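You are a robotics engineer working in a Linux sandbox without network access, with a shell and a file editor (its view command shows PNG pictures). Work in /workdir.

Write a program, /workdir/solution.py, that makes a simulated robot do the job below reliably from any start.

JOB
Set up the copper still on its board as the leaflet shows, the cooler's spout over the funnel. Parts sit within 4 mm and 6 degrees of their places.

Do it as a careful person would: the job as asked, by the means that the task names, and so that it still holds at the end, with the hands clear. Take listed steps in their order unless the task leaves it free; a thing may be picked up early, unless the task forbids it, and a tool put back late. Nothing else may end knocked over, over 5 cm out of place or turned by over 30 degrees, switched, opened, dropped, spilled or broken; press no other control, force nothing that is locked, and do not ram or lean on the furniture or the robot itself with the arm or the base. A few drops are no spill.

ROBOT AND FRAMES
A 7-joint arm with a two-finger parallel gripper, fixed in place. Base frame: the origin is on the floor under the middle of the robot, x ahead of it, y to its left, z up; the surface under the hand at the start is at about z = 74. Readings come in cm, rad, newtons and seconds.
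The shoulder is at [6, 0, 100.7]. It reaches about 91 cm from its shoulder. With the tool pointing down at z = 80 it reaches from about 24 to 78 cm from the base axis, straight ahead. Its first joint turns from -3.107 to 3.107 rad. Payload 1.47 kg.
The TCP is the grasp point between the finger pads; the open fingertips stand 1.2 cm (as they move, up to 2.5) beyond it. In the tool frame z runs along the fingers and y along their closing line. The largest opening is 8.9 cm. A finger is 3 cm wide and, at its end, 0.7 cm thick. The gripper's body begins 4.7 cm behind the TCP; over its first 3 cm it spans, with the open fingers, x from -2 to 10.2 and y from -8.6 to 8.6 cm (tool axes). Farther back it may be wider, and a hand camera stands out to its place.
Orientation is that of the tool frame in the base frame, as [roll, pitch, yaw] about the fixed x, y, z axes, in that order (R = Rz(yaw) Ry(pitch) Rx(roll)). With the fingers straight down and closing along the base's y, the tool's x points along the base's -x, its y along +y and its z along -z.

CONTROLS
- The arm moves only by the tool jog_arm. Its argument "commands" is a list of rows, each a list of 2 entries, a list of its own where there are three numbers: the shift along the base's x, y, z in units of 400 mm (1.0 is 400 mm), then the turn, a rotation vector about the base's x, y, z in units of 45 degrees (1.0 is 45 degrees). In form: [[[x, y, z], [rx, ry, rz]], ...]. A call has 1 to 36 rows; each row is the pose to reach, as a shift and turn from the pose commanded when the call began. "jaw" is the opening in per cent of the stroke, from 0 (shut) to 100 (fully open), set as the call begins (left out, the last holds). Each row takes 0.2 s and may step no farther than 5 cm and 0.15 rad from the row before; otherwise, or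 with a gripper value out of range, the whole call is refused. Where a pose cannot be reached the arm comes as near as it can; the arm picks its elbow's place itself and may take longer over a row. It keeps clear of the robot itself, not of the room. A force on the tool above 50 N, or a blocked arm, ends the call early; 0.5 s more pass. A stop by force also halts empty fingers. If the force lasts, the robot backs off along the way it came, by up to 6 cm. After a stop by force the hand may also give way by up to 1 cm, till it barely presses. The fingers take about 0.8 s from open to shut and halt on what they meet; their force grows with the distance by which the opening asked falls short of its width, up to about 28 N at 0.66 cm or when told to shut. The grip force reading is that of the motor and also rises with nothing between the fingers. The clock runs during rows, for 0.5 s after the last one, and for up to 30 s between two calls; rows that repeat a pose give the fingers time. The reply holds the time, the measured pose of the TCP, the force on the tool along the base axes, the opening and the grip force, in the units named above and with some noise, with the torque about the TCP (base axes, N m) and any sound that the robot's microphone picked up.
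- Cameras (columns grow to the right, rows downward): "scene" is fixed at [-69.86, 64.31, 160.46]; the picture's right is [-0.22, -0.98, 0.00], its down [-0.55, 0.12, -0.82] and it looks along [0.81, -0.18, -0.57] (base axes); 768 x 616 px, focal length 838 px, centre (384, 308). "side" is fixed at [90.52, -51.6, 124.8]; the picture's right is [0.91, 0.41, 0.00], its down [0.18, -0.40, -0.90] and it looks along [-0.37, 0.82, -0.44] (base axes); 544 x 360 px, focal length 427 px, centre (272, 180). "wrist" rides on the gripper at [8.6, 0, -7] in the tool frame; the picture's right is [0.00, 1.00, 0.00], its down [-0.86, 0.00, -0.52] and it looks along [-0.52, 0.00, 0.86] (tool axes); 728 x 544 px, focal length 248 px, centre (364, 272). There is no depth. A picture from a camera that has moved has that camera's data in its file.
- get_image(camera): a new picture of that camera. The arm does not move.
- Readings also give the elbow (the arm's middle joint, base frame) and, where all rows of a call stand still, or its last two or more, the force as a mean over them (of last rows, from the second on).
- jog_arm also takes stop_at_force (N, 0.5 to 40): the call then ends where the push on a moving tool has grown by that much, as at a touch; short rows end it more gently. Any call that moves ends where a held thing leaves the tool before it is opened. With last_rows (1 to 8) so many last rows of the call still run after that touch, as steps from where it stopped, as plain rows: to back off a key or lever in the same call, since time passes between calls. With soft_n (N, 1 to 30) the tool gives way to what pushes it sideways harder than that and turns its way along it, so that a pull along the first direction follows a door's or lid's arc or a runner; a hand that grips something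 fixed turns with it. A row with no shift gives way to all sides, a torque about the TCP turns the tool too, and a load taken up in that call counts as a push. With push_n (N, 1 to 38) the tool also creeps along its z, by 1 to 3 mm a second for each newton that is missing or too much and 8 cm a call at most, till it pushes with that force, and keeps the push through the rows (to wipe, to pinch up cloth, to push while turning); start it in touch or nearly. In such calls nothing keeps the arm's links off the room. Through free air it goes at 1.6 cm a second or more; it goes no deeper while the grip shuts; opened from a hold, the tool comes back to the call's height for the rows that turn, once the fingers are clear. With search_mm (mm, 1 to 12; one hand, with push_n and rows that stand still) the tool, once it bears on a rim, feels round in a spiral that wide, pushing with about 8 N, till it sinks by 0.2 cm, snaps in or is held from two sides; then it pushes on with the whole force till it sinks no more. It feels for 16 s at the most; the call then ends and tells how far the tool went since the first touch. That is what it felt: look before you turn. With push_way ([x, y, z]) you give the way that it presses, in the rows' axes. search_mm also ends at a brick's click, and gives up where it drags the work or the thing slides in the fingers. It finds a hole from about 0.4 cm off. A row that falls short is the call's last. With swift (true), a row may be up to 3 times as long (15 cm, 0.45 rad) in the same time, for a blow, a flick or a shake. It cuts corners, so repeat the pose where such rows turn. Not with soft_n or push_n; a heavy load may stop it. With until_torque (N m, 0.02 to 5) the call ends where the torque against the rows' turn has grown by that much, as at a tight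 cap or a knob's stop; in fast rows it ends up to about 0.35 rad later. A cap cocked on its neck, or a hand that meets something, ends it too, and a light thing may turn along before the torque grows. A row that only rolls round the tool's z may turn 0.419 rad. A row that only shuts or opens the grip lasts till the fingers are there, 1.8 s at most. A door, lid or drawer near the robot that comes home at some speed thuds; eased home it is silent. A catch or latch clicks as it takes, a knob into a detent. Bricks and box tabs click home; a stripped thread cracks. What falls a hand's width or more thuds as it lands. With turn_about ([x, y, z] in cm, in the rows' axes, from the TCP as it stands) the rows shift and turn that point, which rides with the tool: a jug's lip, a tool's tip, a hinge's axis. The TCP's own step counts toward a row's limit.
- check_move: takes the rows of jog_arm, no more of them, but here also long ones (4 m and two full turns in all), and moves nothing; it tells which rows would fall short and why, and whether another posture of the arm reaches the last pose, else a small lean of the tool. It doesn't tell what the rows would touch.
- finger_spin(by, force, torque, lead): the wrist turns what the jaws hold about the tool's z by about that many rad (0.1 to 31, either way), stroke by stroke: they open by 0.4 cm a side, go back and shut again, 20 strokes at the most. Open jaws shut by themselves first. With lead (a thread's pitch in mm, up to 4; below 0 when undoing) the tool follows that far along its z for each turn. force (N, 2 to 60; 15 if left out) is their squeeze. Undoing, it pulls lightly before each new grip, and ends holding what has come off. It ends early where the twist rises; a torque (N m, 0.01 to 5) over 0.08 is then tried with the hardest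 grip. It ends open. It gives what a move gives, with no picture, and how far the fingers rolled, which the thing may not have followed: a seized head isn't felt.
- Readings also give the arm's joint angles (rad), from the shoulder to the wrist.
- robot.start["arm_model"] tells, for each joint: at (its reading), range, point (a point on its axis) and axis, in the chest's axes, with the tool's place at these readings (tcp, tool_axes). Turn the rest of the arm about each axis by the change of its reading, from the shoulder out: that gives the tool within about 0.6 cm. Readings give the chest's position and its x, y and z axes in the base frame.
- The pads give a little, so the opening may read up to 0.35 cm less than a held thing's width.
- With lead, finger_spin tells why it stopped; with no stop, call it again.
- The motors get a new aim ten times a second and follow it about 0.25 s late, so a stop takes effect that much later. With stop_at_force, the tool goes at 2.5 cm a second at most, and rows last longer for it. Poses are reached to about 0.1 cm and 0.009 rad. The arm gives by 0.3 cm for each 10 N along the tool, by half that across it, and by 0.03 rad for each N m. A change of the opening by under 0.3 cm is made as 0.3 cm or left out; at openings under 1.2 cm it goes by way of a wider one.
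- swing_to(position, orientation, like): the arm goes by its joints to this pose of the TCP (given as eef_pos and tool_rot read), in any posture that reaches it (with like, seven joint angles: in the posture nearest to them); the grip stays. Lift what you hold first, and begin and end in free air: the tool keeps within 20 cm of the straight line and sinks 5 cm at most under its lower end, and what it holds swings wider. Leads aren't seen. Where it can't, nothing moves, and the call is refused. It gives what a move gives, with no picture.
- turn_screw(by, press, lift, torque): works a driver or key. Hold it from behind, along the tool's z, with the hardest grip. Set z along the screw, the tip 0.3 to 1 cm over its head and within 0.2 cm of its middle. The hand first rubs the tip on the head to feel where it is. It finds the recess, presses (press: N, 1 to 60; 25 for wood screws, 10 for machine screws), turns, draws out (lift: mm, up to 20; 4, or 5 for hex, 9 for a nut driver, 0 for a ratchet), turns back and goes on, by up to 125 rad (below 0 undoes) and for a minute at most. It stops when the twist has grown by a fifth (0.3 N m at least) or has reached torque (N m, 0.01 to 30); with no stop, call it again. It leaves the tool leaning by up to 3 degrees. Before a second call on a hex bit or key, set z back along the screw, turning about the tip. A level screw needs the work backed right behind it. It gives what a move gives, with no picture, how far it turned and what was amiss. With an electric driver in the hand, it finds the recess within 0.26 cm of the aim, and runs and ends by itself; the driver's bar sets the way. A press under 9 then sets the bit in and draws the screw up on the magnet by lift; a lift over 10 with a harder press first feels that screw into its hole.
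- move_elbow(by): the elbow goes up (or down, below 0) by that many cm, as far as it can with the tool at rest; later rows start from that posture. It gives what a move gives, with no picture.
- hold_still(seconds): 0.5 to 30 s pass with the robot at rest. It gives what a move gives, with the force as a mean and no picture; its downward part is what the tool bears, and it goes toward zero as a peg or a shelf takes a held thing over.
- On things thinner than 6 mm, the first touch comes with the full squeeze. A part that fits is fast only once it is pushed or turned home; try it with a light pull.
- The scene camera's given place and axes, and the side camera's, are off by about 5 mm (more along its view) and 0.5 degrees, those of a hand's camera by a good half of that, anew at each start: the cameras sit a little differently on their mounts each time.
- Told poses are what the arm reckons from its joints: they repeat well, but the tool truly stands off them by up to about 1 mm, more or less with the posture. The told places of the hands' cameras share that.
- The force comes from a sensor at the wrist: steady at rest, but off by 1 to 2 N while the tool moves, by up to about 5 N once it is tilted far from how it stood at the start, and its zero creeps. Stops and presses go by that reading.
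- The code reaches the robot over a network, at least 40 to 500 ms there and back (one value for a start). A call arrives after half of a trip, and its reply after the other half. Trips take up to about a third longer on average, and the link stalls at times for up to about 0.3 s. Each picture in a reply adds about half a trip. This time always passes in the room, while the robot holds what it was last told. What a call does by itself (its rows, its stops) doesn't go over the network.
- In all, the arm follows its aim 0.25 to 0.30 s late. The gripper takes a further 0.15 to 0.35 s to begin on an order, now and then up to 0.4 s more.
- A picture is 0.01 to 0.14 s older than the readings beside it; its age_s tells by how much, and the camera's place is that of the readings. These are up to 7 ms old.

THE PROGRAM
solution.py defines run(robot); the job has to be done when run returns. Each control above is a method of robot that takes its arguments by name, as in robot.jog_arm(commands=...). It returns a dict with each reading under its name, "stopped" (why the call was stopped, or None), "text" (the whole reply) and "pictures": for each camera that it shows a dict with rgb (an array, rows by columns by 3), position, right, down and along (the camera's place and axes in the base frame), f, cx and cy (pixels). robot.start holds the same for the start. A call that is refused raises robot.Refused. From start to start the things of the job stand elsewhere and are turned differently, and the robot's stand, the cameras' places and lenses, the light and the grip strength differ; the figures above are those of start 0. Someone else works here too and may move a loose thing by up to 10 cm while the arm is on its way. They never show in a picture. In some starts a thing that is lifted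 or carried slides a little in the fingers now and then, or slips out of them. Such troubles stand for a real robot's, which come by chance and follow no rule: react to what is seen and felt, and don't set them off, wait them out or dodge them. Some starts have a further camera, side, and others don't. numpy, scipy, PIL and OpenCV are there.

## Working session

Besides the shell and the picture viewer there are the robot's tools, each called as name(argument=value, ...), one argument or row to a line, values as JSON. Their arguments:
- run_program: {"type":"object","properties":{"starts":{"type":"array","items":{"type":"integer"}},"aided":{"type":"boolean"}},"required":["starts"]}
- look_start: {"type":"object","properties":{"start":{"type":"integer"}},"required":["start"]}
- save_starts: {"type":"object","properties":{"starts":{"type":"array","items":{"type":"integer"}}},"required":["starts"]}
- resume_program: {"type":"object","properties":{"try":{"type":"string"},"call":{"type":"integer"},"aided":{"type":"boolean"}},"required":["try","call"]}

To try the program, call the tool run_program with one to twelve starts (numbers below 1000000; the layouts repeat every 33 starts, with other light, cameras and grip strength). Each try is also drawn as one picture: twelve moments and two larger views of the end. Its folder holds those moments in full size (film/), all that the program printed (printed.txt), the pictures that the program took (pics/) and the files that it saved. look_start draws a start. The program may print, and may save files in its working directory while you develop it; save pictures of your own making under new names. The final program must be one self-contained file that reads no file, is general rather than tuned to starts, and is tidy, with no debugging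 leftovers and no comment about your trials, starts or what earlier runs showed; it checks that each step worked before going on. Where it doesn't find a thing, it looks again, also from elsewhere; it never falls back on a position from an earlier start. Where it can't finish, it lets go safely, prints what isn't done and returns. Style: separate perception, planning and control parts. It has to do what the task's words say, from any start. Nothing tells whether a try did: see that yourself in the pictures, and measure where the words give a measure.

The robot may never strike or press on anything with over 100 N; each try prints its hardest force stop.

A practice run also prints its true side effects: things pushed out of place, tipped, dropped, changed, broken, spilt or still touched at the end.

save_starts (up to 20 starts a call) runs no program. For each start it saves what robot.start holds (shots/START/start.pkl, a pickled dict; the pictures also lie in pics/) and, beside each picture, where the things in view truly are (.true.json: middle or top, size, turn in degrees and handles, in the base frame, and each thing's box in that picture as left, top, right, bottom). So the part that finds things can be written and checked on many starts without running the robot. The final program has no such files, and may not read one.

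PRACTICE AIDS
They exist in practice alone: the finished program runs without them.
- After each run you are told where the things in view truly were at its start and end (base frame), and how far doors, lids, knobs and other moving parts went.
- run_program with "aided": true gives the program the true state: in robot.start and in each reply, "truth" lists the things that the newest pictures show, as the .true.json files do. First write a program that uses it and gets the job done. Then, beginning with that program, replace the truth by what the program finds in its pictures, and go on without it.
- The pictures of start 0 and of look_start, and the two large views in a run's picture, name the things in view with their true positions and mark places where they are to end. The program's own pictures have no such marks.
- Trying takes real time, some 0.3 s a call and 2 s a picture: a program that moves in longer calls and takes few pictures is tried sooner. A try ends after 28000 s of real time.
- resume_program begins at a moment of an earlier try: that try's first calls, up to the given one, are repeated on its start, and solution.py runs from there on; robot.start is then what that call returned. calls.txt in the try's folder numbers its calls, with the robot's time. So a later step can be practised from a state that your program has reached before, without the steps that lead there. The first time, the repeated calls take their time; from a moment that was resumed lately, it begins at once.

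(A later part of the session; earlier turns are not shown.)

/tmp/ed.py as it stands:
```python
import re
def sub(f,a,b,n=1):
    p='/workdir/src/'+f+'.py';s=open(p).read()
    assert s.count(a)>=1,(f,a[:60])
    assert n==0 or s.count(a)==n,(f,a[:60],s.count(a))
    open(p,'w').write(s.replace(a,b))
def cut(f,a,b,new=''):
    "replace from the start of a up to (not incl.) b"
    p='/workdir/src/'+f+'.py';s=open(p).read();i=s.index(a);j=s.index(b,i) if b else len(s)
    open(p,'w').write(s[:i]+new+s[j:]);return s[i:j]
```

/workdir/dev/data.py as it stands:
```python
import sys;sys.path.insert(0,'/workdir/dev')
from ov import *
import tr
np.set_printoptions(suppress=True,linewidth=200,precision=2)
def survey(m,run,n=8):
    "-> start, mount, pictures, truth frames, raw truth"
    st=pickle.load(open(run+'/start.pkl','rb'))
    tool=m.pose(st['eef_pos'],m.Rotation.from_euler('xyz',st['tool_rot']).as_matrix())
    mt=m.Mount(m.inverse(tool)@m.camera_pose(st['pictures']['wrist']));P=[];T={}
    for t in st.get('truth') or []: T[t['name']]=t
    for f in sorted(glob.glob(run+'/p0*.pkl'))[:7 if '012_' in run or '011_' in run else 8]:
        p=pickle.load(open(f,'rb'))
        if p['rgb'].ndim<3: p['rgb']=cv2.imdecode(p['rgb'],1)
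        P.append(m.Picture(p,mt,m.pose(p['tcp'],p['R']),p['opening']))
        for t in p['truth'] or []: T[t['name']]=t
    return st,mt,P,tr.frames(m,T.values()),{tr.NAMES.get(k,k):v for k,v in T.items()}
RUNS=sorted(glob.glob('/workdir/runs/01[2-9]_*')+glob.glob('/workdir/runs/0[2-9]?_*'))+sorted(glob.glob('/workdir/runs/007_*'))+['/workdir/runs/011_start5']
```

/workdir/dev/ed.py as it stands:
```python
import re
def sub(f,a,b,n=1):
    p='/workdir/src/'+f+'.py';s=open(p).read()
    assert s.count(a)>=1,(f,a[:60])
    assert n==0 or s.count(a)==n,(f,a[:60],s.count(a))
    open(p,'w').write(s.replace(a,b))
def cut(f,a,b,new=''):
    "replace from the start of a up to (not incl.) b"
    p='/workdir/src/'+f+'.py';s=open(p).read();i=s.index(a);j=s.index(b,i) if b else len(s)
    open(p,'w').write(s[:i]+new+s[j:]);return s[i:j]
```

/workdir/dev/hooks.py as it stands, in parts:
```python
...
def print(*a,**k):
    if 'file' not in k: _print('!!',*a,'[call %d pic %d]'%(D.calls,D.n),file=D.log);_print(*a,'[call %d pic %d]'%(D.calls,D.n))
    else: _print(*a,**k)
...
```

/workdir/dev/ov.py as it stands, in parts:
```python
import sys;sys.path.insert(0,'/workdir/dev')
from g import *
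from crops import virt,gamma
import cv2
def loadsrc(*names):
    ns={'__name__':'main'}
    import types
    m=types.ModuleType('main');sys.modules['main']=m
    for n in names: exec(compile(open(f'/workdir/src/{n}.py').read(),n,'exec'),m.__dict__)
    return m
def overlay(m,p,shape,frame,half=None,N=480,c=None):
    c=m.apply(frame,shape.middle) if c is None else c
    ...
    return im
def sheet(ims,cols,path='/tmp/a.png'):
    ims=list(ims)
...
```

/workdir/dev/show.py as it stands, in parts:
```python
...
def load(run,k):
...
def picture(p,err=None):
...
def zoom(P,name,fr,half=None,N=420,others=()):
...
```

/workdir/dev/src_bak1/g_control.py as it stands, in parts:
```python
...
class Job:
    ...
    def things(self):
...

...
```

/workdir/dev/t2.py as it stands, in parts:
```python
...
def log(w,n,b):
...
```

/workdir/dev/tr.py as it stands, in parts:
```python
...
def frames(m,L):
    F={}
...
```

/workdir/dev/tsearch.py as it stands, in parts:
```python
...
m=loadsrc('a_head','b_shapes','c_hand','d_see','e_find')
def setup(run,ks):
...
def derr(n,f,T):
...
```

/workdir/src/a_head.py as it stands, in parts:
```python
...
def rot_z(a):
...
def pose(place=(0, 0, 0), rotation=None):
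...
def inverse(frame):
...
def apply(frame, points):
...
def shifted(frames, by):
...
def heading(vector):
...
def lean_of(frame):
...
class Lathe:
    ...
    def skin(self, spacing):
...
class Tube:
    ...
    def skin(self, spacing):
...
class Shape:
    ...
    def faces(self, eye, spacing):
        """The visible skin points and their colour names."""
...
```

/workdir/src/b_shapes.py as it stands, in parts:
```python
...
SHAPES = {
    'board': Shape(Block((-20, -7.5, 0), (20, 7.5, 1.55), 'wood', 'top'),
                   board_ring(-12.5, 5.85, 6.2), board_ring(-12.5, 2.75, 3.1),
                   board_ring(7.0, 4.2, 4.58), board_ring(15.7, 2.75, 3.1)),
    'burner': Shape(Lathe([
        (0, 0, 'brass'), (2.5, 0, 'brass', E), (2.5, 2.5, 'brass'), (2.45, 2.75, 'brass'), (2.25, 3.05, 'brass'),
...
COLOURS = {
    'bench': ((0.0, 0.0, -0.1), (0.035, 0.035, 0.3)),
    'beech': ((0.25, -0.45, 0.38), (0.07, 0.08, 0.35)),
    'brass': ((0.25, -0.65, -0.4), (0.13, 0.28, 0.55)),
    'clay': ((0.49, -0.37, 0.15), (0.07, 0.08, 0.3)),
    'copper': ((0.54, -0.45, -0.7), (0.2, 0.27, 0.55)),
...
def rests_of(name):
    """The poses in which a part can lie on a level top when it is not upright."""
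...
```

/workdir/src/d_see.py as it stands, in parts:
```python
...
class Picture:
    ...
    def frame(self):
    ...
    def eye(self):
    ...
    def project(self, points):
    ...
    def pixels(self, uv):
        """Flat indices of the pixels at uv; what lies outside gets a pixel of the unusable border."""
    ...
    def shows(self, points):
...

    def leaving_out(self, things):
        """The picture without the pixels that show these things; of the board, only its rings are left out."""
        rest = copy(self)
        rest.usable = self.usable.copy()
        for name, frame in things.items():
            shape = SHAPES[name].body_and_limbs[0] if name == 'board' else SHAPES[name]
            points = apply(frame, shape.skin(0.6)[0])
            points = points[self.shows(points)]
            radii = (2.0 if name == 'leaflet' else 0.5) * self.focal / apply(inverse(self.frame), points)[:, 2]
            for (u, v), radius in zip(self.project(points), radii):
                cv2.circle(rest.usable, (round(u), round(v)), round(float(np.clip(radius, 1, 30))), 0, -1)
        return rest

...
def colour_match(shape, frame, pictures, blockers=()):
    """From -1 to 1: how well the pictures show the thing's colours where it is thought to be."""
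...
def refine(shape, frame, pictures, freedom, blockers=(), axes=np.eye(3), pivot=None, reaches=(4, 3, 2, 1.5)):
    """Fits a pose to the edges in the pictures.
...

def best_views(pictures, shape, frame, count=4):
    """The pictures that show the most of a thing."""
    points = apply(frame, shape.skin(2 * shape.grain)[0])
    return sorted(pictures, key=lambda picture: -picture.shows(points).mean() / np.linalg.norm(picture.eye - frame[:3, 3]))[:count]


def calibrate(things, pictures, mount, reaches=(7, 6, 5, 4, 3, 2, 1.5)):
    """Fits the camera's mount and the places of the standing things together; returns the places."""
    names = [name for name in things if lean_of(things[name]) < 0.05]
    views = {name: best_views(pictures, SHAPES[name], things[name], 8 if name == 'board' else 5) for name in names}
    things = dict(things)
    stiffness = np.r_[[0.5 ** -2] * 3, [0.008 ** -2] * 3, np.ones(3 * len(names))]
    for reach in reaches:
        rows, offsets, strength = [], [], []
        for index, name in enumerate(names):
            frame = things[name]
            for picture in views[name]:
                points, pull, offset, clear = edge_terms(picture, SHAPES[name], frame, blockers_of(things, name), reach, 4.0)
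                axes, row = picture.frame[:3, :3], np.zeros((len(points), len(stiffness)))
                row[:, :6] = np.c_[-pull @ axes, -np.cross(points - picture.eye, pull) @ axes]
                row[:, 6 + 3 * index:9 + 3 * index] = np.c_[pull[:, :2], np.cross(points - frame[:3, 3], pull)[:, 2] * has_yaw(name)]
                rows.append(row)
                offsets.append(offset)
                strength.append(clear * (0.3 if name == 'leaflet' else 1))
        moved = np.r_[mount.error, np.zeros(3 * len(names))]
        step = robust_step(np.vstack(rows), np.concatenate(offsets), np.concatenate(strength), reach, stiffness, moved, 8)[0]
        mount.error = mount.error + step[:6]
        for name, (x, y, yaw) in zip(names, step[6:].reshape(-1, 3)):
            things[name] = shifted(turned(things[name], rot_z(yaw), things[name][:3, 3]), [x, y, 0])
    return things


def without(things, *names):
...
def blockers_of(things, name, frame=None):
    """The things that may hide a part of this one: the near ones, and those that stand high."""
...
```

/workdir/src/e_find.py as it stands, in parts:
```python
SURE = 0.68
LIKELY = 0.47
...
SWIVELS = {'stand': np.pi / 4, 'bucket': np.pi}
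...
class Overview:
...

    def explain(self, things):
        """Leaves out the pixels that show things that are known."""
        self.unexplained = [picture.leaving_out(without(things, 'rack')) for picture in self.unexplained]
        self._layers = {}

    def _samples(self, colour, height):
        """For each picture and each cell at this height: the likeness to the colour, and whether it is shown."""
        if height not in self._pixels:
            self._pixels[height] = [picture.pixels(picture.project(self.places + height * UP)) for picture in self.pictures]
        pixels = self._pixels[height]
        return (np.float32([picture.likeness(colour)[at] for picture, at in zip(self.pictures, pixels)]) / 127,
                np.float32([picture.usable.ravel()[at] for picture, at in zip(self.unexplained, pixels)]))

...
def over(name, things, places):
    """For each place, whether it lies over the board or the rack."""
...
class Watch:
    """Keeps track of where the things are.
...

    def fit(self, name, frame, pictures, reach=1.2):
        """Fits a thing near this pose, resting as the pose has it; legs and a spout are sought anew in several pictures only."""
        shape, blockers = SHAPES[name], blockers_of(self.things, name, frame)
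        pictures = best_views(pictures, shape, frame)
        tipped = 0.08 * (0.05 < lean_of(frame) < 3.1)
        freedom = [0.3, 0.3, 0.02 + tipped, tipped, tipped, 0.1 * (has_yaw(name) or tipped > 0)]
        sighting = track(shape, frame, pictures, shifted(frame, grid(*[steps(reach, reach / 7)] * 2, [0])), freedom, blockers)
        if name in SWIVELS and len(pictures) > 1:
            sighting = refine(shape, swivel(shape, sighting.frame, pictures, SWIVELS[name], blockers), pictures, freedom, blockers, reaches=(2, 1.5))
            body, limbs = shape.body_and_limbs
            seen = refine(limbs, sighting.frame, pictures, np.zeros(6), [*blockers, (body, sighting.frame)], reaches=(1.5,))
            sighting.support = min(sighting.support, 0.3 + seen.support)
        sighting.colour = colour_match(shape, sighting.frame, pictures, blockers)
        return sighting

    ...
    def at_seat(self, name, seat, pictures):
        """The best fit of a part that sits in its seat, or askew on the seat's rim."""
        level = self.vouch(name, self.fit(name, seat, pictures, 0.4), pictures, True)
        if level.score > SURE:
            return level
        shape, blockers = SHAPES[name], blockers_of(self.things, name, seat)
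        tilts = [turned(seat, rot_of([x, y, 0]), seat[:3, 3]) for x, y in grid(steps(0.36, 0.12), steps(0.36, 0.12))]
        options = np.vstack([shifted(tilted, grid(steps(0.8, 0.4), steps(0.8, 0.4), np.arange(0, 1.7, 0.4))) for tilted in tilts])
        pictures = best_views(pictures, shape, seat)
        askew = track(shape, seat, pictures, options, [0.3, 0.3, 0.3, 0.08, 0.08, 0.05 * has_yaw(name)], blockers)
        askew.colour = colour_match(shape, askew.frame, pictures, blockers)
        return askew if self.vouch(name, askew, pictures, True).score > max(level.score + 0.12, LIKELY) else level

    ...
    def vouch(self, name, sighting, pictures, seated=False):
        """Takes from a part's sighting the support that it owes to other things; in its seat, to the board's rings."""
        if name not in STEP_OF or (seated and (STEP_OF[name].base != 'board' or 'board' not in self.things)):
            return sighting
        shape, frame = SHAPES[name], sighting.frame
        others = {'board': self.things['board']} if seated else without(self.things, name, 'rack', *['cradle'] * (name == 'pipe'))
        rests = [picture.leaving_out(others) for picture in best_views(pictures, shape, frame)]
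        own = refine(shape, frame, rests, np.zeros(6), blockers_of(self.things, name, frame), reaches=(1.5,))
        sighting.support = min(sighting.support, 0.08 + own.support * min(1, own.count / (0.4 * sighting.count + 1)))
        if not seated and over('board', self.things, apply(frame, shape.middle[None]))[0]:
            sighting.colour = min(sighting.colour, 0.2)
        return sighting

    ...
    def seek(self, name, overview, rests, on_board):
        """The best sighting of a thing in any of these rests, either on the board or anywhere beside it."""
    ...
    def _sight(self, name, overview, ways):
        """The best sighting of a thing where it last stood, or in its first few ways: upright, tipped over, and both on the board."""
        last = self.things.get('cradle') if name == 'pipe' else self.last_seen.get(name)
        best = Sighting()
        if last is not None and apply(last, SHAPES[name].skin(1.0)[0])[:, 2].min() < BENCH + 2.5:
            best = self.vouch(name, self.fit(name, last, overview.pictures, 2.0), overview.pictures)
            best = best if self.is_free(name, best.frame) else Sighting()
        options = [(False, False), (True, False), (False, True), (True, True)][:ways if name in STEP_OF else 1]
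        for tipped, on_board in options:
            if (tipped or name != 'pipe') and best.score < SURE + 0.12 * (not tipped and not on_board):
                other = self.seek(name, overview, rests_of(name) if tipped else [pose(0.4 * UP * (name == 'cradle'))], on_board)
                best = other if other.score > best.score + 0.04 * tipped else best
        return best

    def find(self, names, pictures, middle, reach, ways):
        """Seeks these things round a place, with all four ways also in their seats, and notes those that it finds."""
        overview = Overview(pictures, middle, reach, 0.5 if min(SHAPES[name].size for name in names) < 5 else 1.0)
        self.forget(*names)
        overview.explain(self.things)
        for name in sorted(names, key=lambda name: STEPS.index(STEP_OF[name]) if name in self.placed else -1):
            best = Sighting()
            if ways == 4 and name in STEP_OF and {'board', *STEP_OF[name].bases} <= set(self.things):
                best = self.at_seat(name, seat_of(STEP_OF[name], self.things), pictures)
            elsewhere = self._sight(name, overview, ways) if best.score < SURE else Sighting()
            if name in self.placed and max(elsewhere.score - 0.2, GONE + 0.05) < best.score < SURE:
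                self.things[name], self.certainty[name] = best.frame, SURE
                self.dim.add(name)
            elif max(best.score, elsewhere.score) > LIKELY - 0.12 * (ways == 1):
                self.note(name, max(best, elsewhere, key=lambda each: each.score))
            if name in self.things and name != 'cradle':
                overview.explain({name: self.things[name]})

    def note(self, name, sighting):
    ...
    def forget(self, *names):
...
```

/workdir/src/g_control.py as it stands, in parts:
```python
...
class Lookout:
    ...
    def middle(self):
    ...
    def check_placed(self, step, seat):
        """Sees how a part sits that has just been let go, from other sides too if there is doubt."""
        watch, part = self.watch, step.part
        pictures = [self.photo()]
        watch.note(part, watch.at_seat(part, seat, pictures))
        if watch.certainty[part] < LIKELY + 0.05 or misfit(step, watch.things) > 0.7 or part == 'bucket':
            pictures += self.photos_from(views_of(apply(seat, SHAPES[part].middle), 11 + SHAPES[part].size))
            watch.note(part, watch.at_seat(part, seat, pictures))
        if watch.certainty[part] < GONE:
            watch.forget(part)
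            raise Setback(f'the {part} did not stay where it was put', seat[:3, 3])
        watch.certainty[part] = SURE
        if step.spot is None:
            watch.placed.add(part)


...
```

View /tmp/a.png

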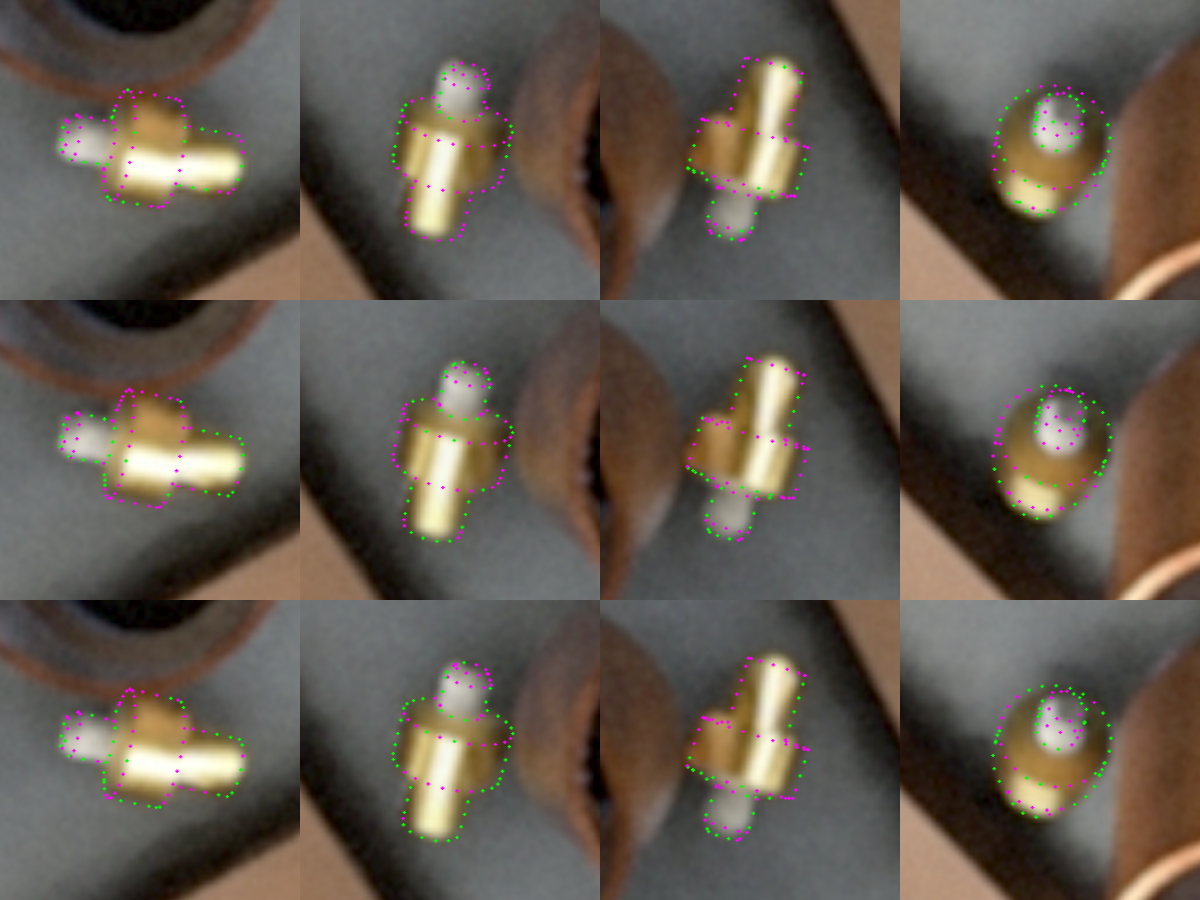

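```bash
cd /workdir/dev; cat > /tmp/e3.py <<'EOF'
import sys;sys.path.insert(0,'/workdir/dev')
from ed import sub,cut
sub('b_shapes',"(0.42, 2.6, 'white', E), (0.45, 3.3, 'white', E), (0.32, 3.5, 'white', E), (0, 3.5, None)","(0.42, 2.6, 'white', E), (0.44, 3.42, 'white', E), (0, 3.5, None)")
sub('d_see',"        self._gradients()\n","        self._gradients(self.smooth)\n")
sub('d_see',"""    def _gradients(self):
        gx, gy = (cv2.Sobel(self.smooth, -1,""",'''    def for_brass(self):
        """The picture with edges that follow the rim of a yellow patch more than the glints on it."""
        if 'brass' not in self._cache:
            self._cache['brass'] = other = copy(self)
            other._cache, logs = {'colours': self._likenesses()}, np.log(self.smooth + 12)
            other._gradients(100 * np.dstack([logs.mean(2), 1.8 * np.tanh(logs @ np.float32([1, 1, -2]))]))
        other = copy(self._cache['brass'])
        other.usable = self.usable
        return other

    def _gradients(self, channels):
        gx, gy = (cv2.Sobel(channels, -1,''')
cut('d_see',"    def likeness(self","    def edge_maps",'''    def _likenesses(self):
        if 'colours' not in self._cache:
            logs = np.log(self.smooth.reshape(-1, 3) + 6)
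            features = logs @ np.float32([[1, 0, 1 / 3], [-1, -1, 1 / 3], [0, 1, 1 / 3]])
            sample = features[::7][self.usable.ravel()[::7] > 0]
            grey = sample[np.abs(sample[:, :2]).max(1) < 0.22]
            features -= np.median(grey if len(grey) else sample, axis=0)
            near = {name: np.exp(-0.5 * (((features - np.float32(mean)) / np.float32(width)) ** 2).sum(1))
                    for name, (mean, width) in COLOURS.items()}
            near['brass'] = np.maximum(near['brass'], 0.1 * near.pop('glint'))
            rival = {name: 0.03 + 0.8 * near['bench'] * (name != 'bench') for name in near}
            self._cache['colours'] = {name: (254 * value / (value + rival[name]) - 127).astype(np.int8) for name, value in near.items()}
        return self._cache['colours']

    def likeness(self, colour):
        """For each pixel, from -127 to 127: how much it looks like this colour and unlike the bench."""
        return self._likenesses()[colour]

''')
sub('b_shapes',"    'iron': ((0.04","    'glint': ((0.08, -0.3, 0.85), (0.07, 0.17, 0.3)),\n    'iron': ((0.04")
EOF
python3 /tmp/e3.py; cat > t7.py <<'EOF'
from tsearch import *
w,P,T=setup('017_start1',[25,26,27,21])
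sh=m.SHAPES['wick'];rest=m.rests_of('wick')[0];r=m.pose(rotation=m.rot_z(np.radians(49+90)))@rest;f=m.shifted(r,np.array([37.7,-15.8,74])-m.apply(r,sh.middle)*[1,1,0])
print(np.degrees(m.heading(f[:3,2])))
for p in P:
    logs=np.log(p.smooth.reshape(-1,3)+6);F=logs@np.float32([[1,0,1/3],[-1,-1,1/3],[0,1,1/3]]);s=F[::7][p.usable.ravel()[::7]>0];F-=np.median(s[np.abs(s[:,:2]).max(1)<.22],axis=0)
    pts,c=sh.faces(m.apply(m.inverse(f),p.eye),.15);px=p.pixels(p.project(m.apply(f,pts)));X=F[px[c=='brass']];X=X[np.argsort(X[:,2])]
    print([X[int(q*len(X)):int(q*len(X))+8].mean(0) for q in (.1,.4,.6,.7,.8,.9)],F[px[c=='white']].mean(0),m.colour_match(sh,f,[p]))
w,P,T=setup('017_start32',[68,69,70,71])
for k in (68,69,70,71,72):print(k,load('017_start32',k)['things'].get('flask',np.eye(4))[:3,3])
EOF
OMP_NUM_THREADS=1 python3 t7.py; sed -n 236,250p ../runs/017_start32/log.txt | cut -c1-170; cat /tmp/plan_all.txt
```

```text
49.00000000000001
[array([ 0.36, -0.59, -0.54], dtype=float32), array([ 0.31, -0.65,  0.05], dtype=float32), array([ 0.18, -0.5 ,  0.38], dtype=float32), array([ 0.12, -0.38,  0.6 ], dtype=float32), array([ 0.08, -0.26,  0.83], dtype=float32), array([ 0.05, -0.17,  0.99], dtype=float32)] [ 0.08 -0.14  0.29] 0.6188530678948151
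[array([ 0.23, -0.35, -0.66], dtype=float32), array([ 0.21, -0.55, -0.25], dtype=float32), array([ 0.19, -0.53,  0.19], dtype=float32), array([ 0.14, -0.47,  0.41], dtype=float32), array([ 0.09, -0.35,  0.68], dtype=float32), array([ 0.05, -0.29,  0.85], dtype=float32)] [ 0.07 -0.15  0.25] 0.6387795275590551
[array([ 0.34, -0.68, -0.52], dtype=float32), array([ 0.29, -0.64, -0.02], dtype=float32), array([ 0.16, -0.42,  0.37], dtype=float32), array([ 0.15, -0.44,  0.52], dtype=float32), array([ 0.1 , -0.31,  0.77], dtype=float32), array([ 0.07, -0.23,  0.93], dtype=float32)] [ 0.07 -0.14  0.18] 0.6353005379278085
[array([ 0.25, -0.41, -0.88], dtype=float32), array([ 0.29, -0.58, -0.4 ], dtype=float32), array([ 0.29, -0.58, -0.18], dtype=float32), array([ 0.24, -0.54, -0.06], dtype=float32), array([ 0.19, -0.36,  0.24], dtype=float32), array([ 0.14, -0.42,  0.51], dtype=float32)] [ 0.07 -0.1   0.12] 0.6341043307086615
68 [ 63.76 -19.12  75.59]
69 [ 64.11 -19.23  75.59]
70 [ 64.11 -19.23  75.59]
71 [ 64.11 -19.23  75.59]
72 [0. 0. 0.]
  in_hand flask sc 0.53 sup 0.53 n 182 moved [-0.03 -0.04  0.03] 0.3deg err [ 0.01 -0.02  0.01] lean 0.3/0
  settle board sc 0.79 sup 0.79 n 278 moved [-0.02  0.03 -0.  ] 0.0deg err [-0.03  0.01 -0.01] lean 0.0/0 dyaw 0.3
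  call 194 jog_arm {'stop_at_force': 3.0} -> [ 63.79 -19.12  82.38] F [ 0.4 -0.1  0.3] open 2.47 28.0 stopped in row 16: the force on the tool changed by as much 
  touch short 0.06 [ 0.01 -0.02  0.06]
  call 195 jog_arm {'jaw': 54.1} -> [ 63.78 -19.12  82.37] F [-0.1 -0.1 -0.2] open 4.81 0.2  q [-0.36  0.62  0.05  1.6  -0.03  0.93  0.  ]
 [pic 68 call 197 2650s]
  at_seat flask sc 0.20 sup 0.39 n 166 moved [ 0.35 -0.11  0.  ] 0.0deg err [ 0.31 -0.13 -0.01] lean 0.0/0
 [pic 69 call 199 2655s]
 [pic 70 call 201 2659s]
 [pic 71 call 203 2666s]
  at_seat flask sc 0.27 sup 0.45 n 581 moved [-0.01 -0.01  0.  ] 0.0deg err [-0.05 -0.03 -0.01] lean 0.0/0
!! Setback: the flask did not stay where it was put. [call 203 pic 72]
 [pic 72 call 205 2676s]
 [pic 73 call 207 2680s]
 [pic 74 call 209 2687s]
0 13 (2) stan:30 dish:27 bask:10 helm:10 pede:10 buck:5 pipe:10 ther:10
1 13 (2) wick:10 stan:3 dish:27 bask:10 pede:30 buck:5 pipe:18
2 14 (2) stan:10 dish:27 bask:10 flas:10 funn:10 pede:38 buck:5 coil:10 pipe:31 ther:10
3 21 (8) stan:3 dish:27 bask:10 helm:10 flas:10 funn:10 pede:52 buck:5 coil:20 pipe:42 ther:10
4 24 (4) burn:20 wick:10 stan:10 dish:27 pot:20 colu:20 bask:38 helm:38 funn:10 pede:38 buck:5 coil:20 pipe:47 ther:30
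5 16 (4) stan:3 dish:27 bask:10 pede:10 buck:5
6 15 (2) stan:3 dish:27 bask:10 pede:10 buck:5 pipe:15
7 15 (2) stan:3 dish:27 bask:20 pede:30 buck:5 pipe:18
8 23 (9) stan:3 dish:27 bask:10 buck:5
```

```bash
cd /workdir/dev; OMP_NUM_THREADS=1 python3 - <<'EOF'
from show import *
ims=[]
for run,k in (('017_start32',68),('017_start32',69),('017_start32',70),('017_start32',71)):
    p=load(run,k);P=picture(p);f=tr.frames(m,p['truth'])['flask'];ims.append(zoom(P,'flask',f,N=360))
    sh=m.SHAPES['flask'];pts,c=sh.faces(m.apply(m.inverse(f),P.eye),.3);px=P.pixels(P.project(m.apply(f,pts)))
    print({n:(int((c==n).sum()),round(P.likeness(n)[px[c==n]].mean())) for n in set(c)})
sheet(ims,4)
EOF
```

```text
{np.str_('glass'): (222, -75), np.str_('lavender'): (32, -78)}
{np.str_('glass'): (233, -90), np.str_('lavender'): (22, -123)}
{np.str_('glass'): (231, -82), np.str_('lavender'): (11, -40)}
{np.str_('glass'): (231, -67), np.str_('lavender'): (11, 18)}
```

View /tmp/a.png

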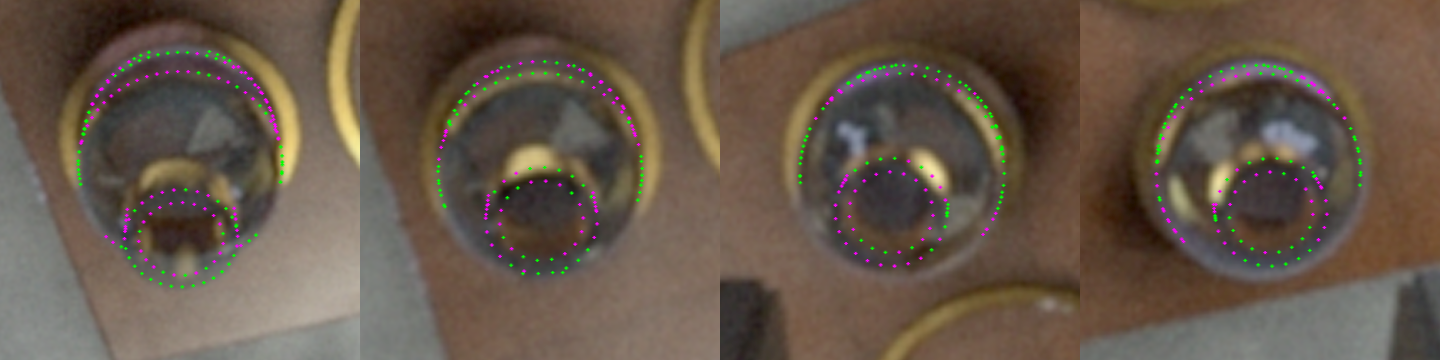

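```bash
cd /workdir/dev; cat > t8.py <<'EOF'
from tsearch import *
from show import picture
import collections
R=collections.defaultdict(list)
for run in ('016_start11','017_start4','017_start32','017_start17','016_start7','016_start10','016_start3'):
    n=len(glob.glob(f'/workdir/runs/{run}/p*.pkl'))
    for k in range(8,min(n,34)):
        p=load(run,k)
        if not p['truth']: continue
        F=tr.frames(m,p['truth']);P=picture(p);B=P.for_brass();W=p['things']
        for name in ('wick','burner'):
            if name not in F or m.lean_of(F[name])>.1: continue
            f=F[name];d=np.linalg.norm(P.eye-f[:3,3])
            if d>38: continue
            held=p['transfer'] and p['transfer'][0]==name
            kind='held' if held else 'seat' if f[2,3]>75 else 'near' if d<22 else 'far'
            bl=m.blockers_of({**W,**F},name)
            a,b=[m.refine(m.SHAPES[name],f,[Q],[.2,.2,.02,0,0,0],bl) for Q in (P,B)]
            if a.count>20: R[name,kind].append([a.support,b.support,np.linalg.norm((a.frame-f)[:2,3]),np.linalg.norm((b.frame-f)[:2,3])])
for k,v in sorted(R.items()): v=np.array(v);print(k,len(v),'mean',v.mean(0),'min',v.min(0)[:2],'max',v.max(0)[2:])
EOF
OMP_NUM_THREADS=1 python3 t8.py
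```

```text
('burner', 'far') 13 mean [0.69 0.64 0.09 0.1 ] min [0.53 0.53] max [0.2  0.22]
('burner', 'held') 5 mean [0.72 0.64 0.11 0.14] min [0.66 0.56] max [0.29 0.29]
('burner', 'near') 5 mean [0.76 0.62 0.1  0.07] min [0.66 0.46] max [0.15 0.15]
('burner', 'seat') 33 mean [0.64 0.66 0.11 0.1 ] min [0.4  0.31] max [0.27 0.25]
('wick', 'far') 8 mean [0.74 0.69 0.1  0.1 ] min [0.5  0.51] max [0.17 0.15]
('wick', 'held') 5 mean [0.58 0.53 0.11 0.1 ] min [0.46 0.45] max [0.16 0.15]
('wick', 'near') 6 mean [0.67 0.65 0.1  0.1 ] min [0.54 0.56] max [0.15 0.14]
('wick', 'seat') 18 mean [0.58 0.59 0.1  0.1 ] min [0.33 0.48] max [0.18 0.17]
```

```bash
cd /workdir/dev; cat > /tmp/e4.py <<'EOF'
import sys;sys.path.insert(0,'/workdir/dev')
from ed import sub,cut
cut('d_see',"    def for_brass","    def _gradients",'''    def for_brass(self):
        """The picture with edges that follow the rim of a yellow patch more than the glints on it."""
        if 'brass' not in self._cache:
            other, logs = copy(self), np.log(self.smooth + 12)
            other._cache = {'colours': self._likenesses(), 'brass': other}
            other._gradients(100 * np.dstack([logs.mean(2), 1.8 * np.tanh(logs @ np.float32([1, 1, -2]))]))
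            self._cache['brass'] = other
        return self._cache['brass']

''')
cut('d_see',"def best_views","def calibrate",'''def best_views(pictures, shape, frame, count=4):
    """The pictures that show the most of a thing, made ready for the glints on brass that lies on its side."""
    points, _, colours = shape.skin(2 * shape.grain)
    points = apply(frame, points)
    best = sorted(pictures, key=lambda picture: -picture.shows(points).mean() / np.linalg.norm(picture.eye - frame[:3, 3]))[:count]
    glinting = lean_of(frame) > 0.5 and (colours == 'brass').mean() > 0.7
    return [picture.for_brass() for picture in best] if glinting else best


''')
cut('e_find',"    def explain(self","    def _samples",'''    def leaving_out(self, things):
        """The overview without the pixels that show these things."""
        rest = copy(self)
        rest.unexplained, rest._layers = [picture.leaving_out(things) for picture in self.unexplained], {}
        return rest

''')
sub('e_find',"        overview.explain(self.things)\n","        overview = overview.leaving_out(without(self.things, 'rack'))\n")
sub('e_find',"""            if name in self.things and name != 'cradle':
                overview.explain({name: self.things[name]})
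""","""            if name in self.things and name not in ('cradle', 'rack'):
                overview = overview.leaving_out({name: self.things[name]})
""")
sub('e_find',"""                other = self.seek(name, overview, rests_of""","""                if tipped and 'rack' in self.things:
                    overview = overview.leaving_out({'rack': self.things['rack']})
                other = self.seek(name, overview, rests_of""")
# seat: keep to the place where it was put unless the pictures say otherwise
sub('e_find',"""        level = self.vouch(name, self.fit(name, seat, pictures, 0.4), pictures, True)
        if level.score > SURE:
            return level
        shape, blockers = SHAPES[name], blockers_of(self.things, name, seat)
""","""        shape, blockers = SHAPES[name], blockers_of(self.things, name, seat)
        level = self.vouch(name, self.fit(name, seat, pictures, 0.4, 0.08), pictures, True)
        if level.score > SURE:
            return level
""")
sub('e_find',"    def fit(self, name, frame, pictures, reach=1.2):","    def fit(self, name, frame, pictures, reach=1.2, trust=0.0):")
sub('e_find',"""        if name in SWIVELS and len(pictures) > 1:
""","""        if trust:
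            near = refine(shape, frame, pictures, freedom, blockers, reaches=(1.5, 1.5))
            sighting = near if near.support + trust > sighting.support else sighting
        if name in SWIVELS and len(pictures) > 1:
""")
sub('e_find',"""        if not seated and over('board', self.things, apply(frame, shape.middle[None]))[0]:
            sighting.colour = min(sighting.colour, 0.2)
""","""        if over('board', self.things, apply(frame, shape.middle[None]))[0]:
            sighting.colour = 0.2 if name == 'flask' else sighting.colour if seated else min(sighting.colour, 0.2)
""")
sub('g_control',"""        watch.certainty[part] = SURE
        if step.spot is None:
""","""        if watch.certainty[part] < LIKELY + 0.05:
            watch.dim.add(part)
        watch.certainty[part] = SURE
        if step.spot is None:
""")
EOF
python3 /tmp/e4.py; grep -n "" ../src/e_find.py | sed -n 128,160p; OMP_NUM_THREADS=1 python3 t2.py 017_start1 012_start67 012_start78 012_start72; cat /tmp/plan_all.txt | tail -n +10
```

```text
128:def in_range(places, beyond):
129:    distance = np.linalg.norm(places[:, :2] - SHOULDER[:2], axis=1)
130:    return (distance > 14) & (distance < 91 + beyond)
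131:
132:
133:class Watch:
134:    """Keeps track of where the things are.
135:
136:    `field` outlines what looks like the bench, `bench` the part of it that is known to bear things.
137:    `placed` names the parts that have been seen in their seats, `dim` those that show poorly there.
138:    """
139:
140:    def __init__(self, tool, raw):
141:        self.mount = Mount(inverse(tool) @ camera_pose(raw))
142:        self.things, self.certainty, self.last_seen = {}, {}, {}
143:        self.field = self.bench = None
144:        self.placed, self.dim = set(), set()
145:
146:    def board_bearing(self, scene):
147:        """Roughly where the board lies, as seen from the shoulder."""
148:        overview = Overview([Picture(scene, Mount())], SHOULDER, 95, 1.0)
149:        floors = np.where(in_range(overview.places, 0), 0, np.nan)
150:        _, frames = next(overview.spots(SHAPES['board'], all_yaws('board', [np.eye(4)])[::2], floors, 1))
151:        return heading(frames[0][:3, 3] - SHOULDER)
152:
153:    def fit(self, name, frame, pictures, reach=1.2, trust=0.0):
154:        """Fits a thing near this pose, resting as the pose has it; legs and a spout are sought anew in several pictures only."""
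155:        shape, blockers = SHAPES[name], blockers_of(self.things, name, frame)
156:        pictures = best_views(pictures, shape, frame)
157:        tipped = 0.08 * (0.05 < lean_of(frame) < 3.1)
158:        freedom = [0.3, 0.3, 0.02 + tipped, tipped, tipped, 0.1 * (has_yaw(name) or tipped > 0)]
159:        sighting = track(shape, frame, pictures, shifted(frame, grid(*[steps(reach, reach / 7)] * 2, [0])), freedom, blockers)
160:        if trust:
012_start67
  wick        7s 0.64 s0.46 c0.60 k0.00 e0.2 l73 | 0.46 s0.30 c0.53 k0.00 e61.2 l122 | 0.46 s0.30 c0.53 k0.00 e61.2 l122
 -> 55s missing [] bad {} [-0.07  0.11  0.43] [-0.05  0.02 -0.03] boa100 lea103 ped106 dis110 pot99 buc110 sta88 cra88 pip92 hel90 coi92 col103 bur94 bas96 fla88 rac111 fun105 the88 wic76
012_start72
 -> 52s missing [] bad {} [ 0.26 -0.31 -0.15] [0.15 0.36 0.1 ] boa102 lea109 ped111 dis107 pot105 buc115 sta91 cra101 pip90 hel102 coi92 col98 bur96 bas104 fla90 rac101 fun104 the78 wic77
012_start78
  wick        6s 0.76 s0.57 c0.62 k0.00 e0.1 l90 | 0.57 s0.39 c0.58 k0.00 e0.2 l121 | 0.33 s0.23 c0.34 k0.00 e21.2 l0
 -> 60s missing [] bad {} [-0.49  0.07  0.08] [-0.09  0.23  0.21] boa105 lea113 ped107 dis113 pot100 buc112 sta100 cra100 pip92 hel97 coi93 col98 bur79 bas89 fla92 rac120 fun107 the92 wic77
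/017_start1
  wick        7s 0.53 s0.35 c0.61 k0.00 e57.1 l120 | 0.53 s0.35 c0.61 k0.00 e57.1 l120 | 0.51 s0.39 c0.38 k0.00 e0.6 l70
 -> 55s missing [] bad {'wick': 57.1} [-0.25  0.28 -0.34] [-0.25  0.15  0.28] boa95 lea105 ped101 dis105 pot81 buc87 sta78 cra86 pip76 hel78 coi78 col84 bur70 bas84 fla76 rac113 fun91 the94 wic51
017_start17
  funnel      3s 0.72 s0.64 c0.27 k0.00 e0.2 l69 | 0.67 s0.58 c0.29 k0.00 e0.2 l69 | 0.28 s0.24 c0.14 k0.00 e25.0 l0
 -> 49s missing [] bad {} [-0.    0.09 -0.28] [-0.23 -0.06  0.13] boa95 lea99 ped101 dis105 pot95 buc104 sta95 cra85 pip89 hel87 coi91 col94 bur82 bas94 fla93 rac111 fun70 the82 wic79
9 14 (3) stan:3 dish:27 colu:10 bask:10 helm:10 flas:10 funn:10 pede:45 buck:5 coil:10 pipe:25 ther:20
10 14 (2) stan:3 dish:27 bask:20 pede:30 buck:5 pipe:18
11 14 (3) stan:10 dish:27 bask:10 flas:10 funn:10 pede:38 buck:5 coil:10 pipe:31 ther:10
12 17 (3) wick:10 stan:20 dish:27 pot:10 colu:10 bask:10 helm:10 flas:10 funn:10 pede:45 buck:5 coil:20 pipe:31 ther:20
13 14 (1) stan:3 dish:27 bask:20 pede:20 buck:5 pipe:15
14 13 (2) stan:3 dish:27 bask:20 pede:20 buck:5 coil:10 pipe:18 ther:10
15 12 (1) stan:3 dish:27 bask:10 buck:5 pipe:15
16 13 (2) stan:3 dish:27 bask:10 helm:10 flas:10 pede:30 buck:5 pipe:15 ther:10
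17 17 (3) stan:3 dish:27 bask:20 funn:-10 pede:10 buck:5 coil:30 pipe:10
18 23 (4) stan:3 dish:27 bask:10 pede:20 buck:5 coil:20 pipe:46
19 17 (3) stan:3 dish:27 bask:10 pede:30 buck:5 pipe:15
20 13 (1) stan:3 dish:27 bask:10 pede:30 buck:5 coil:10 pipe:15 ther:10
21 13 (1) stan:3 dish:27 pede:10 buck:5
22 15 (3) burn:10 stan:20 dish:27 bask:10 helm:10 pede:20 buck:5 coil:10 pipe:18 ther:10
23 14 (2) stan:3 dish:27 bask:10 flas:10 funn:-10 buck:5 pipe:-10
24 15 (1) stan:3 dish:27 bask:20 pede:10 buck:5 coil:10
25 23 (7) stan:3 dish:27 bask:20 pede:30 buck:5 pipe:18
26 16 (3) stan:3 dish:27 bask:20 pede:45 buck:5 pipe:31
27 16 (3) stan:3 dish:27 bask:20 pede:10 buck:5 pipe:10
28 15 (2) stan:3 dish:27 bask:10 flas:30 buck:5 pipe:15
29 14 (2) stan:3 dish:27 bask:10 pede:38 buck:5 pipe:18
30 18 (4) stan:3 dish:27 pot:10 colu:10 bask:10 helm:20 pede:30 buck:5 coil:45 pipe:30 ther:20
31 12 (1) stan:3 dish:27 bask:10 pede:30 buck:5 pipe:18 ther:10
32 22 pede-ASIDE:52 (7) burn:10 wick:-10 stan:3 dish:27 pot:20 colu:20 bask:20 helm:38 buck:5 pipe:61 ther:30
```

```bash
cd /workdir/dev; cat > t9.py <<'EOF'
from tsearch import *
from show import zoom
w,P,T=setup('017_start1',[0,1,2,3,4,5,6,7,8])
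w.forget('wick');w.last_seen={}
L=[];f0=m.Watch._fits_at
def fa(s,*a):
    r=f0(s,*a);L.append(max(r,key=lambda x:x.score));return r
m.Watch._fits_at=fa
az=m.heading(w.things['board'][:3,3]-m.SHOULDER);mid=m.SHOULDER+55*np.array([np.cos(az),np.sin(az),0])
w.find(['wick'],P[:8],mid,66,2)
ims=[]
for s in sorted(L,key=lambda s:-s.score)[:4]:
    print('%.2f %.2f %.2f'%(s.score,s.support,s.colour),s.frame[:3,3],derr('wick',s.frame,T))
    ims+=[zoom(q,'wick',s.frame,5,250) for q in m.best_views(P[:8],m.SHAPES['wick'],s.frame)]
sheet(ims,4)
EOF
OMP_NUM_THREADS=1 python3 t9.py
```

```text
0.52 0.34 0.61 [34.23 39.73 76.09] 57.1
0.52 0.34 0.61 [34.23 39.73 76.09] 57.1
0.50 0.38 0.40 [ 38.91 -16.81  75.07] 0.3
0.45 0.33 0.42 [40.94 39.9  76.01] 57.1
```

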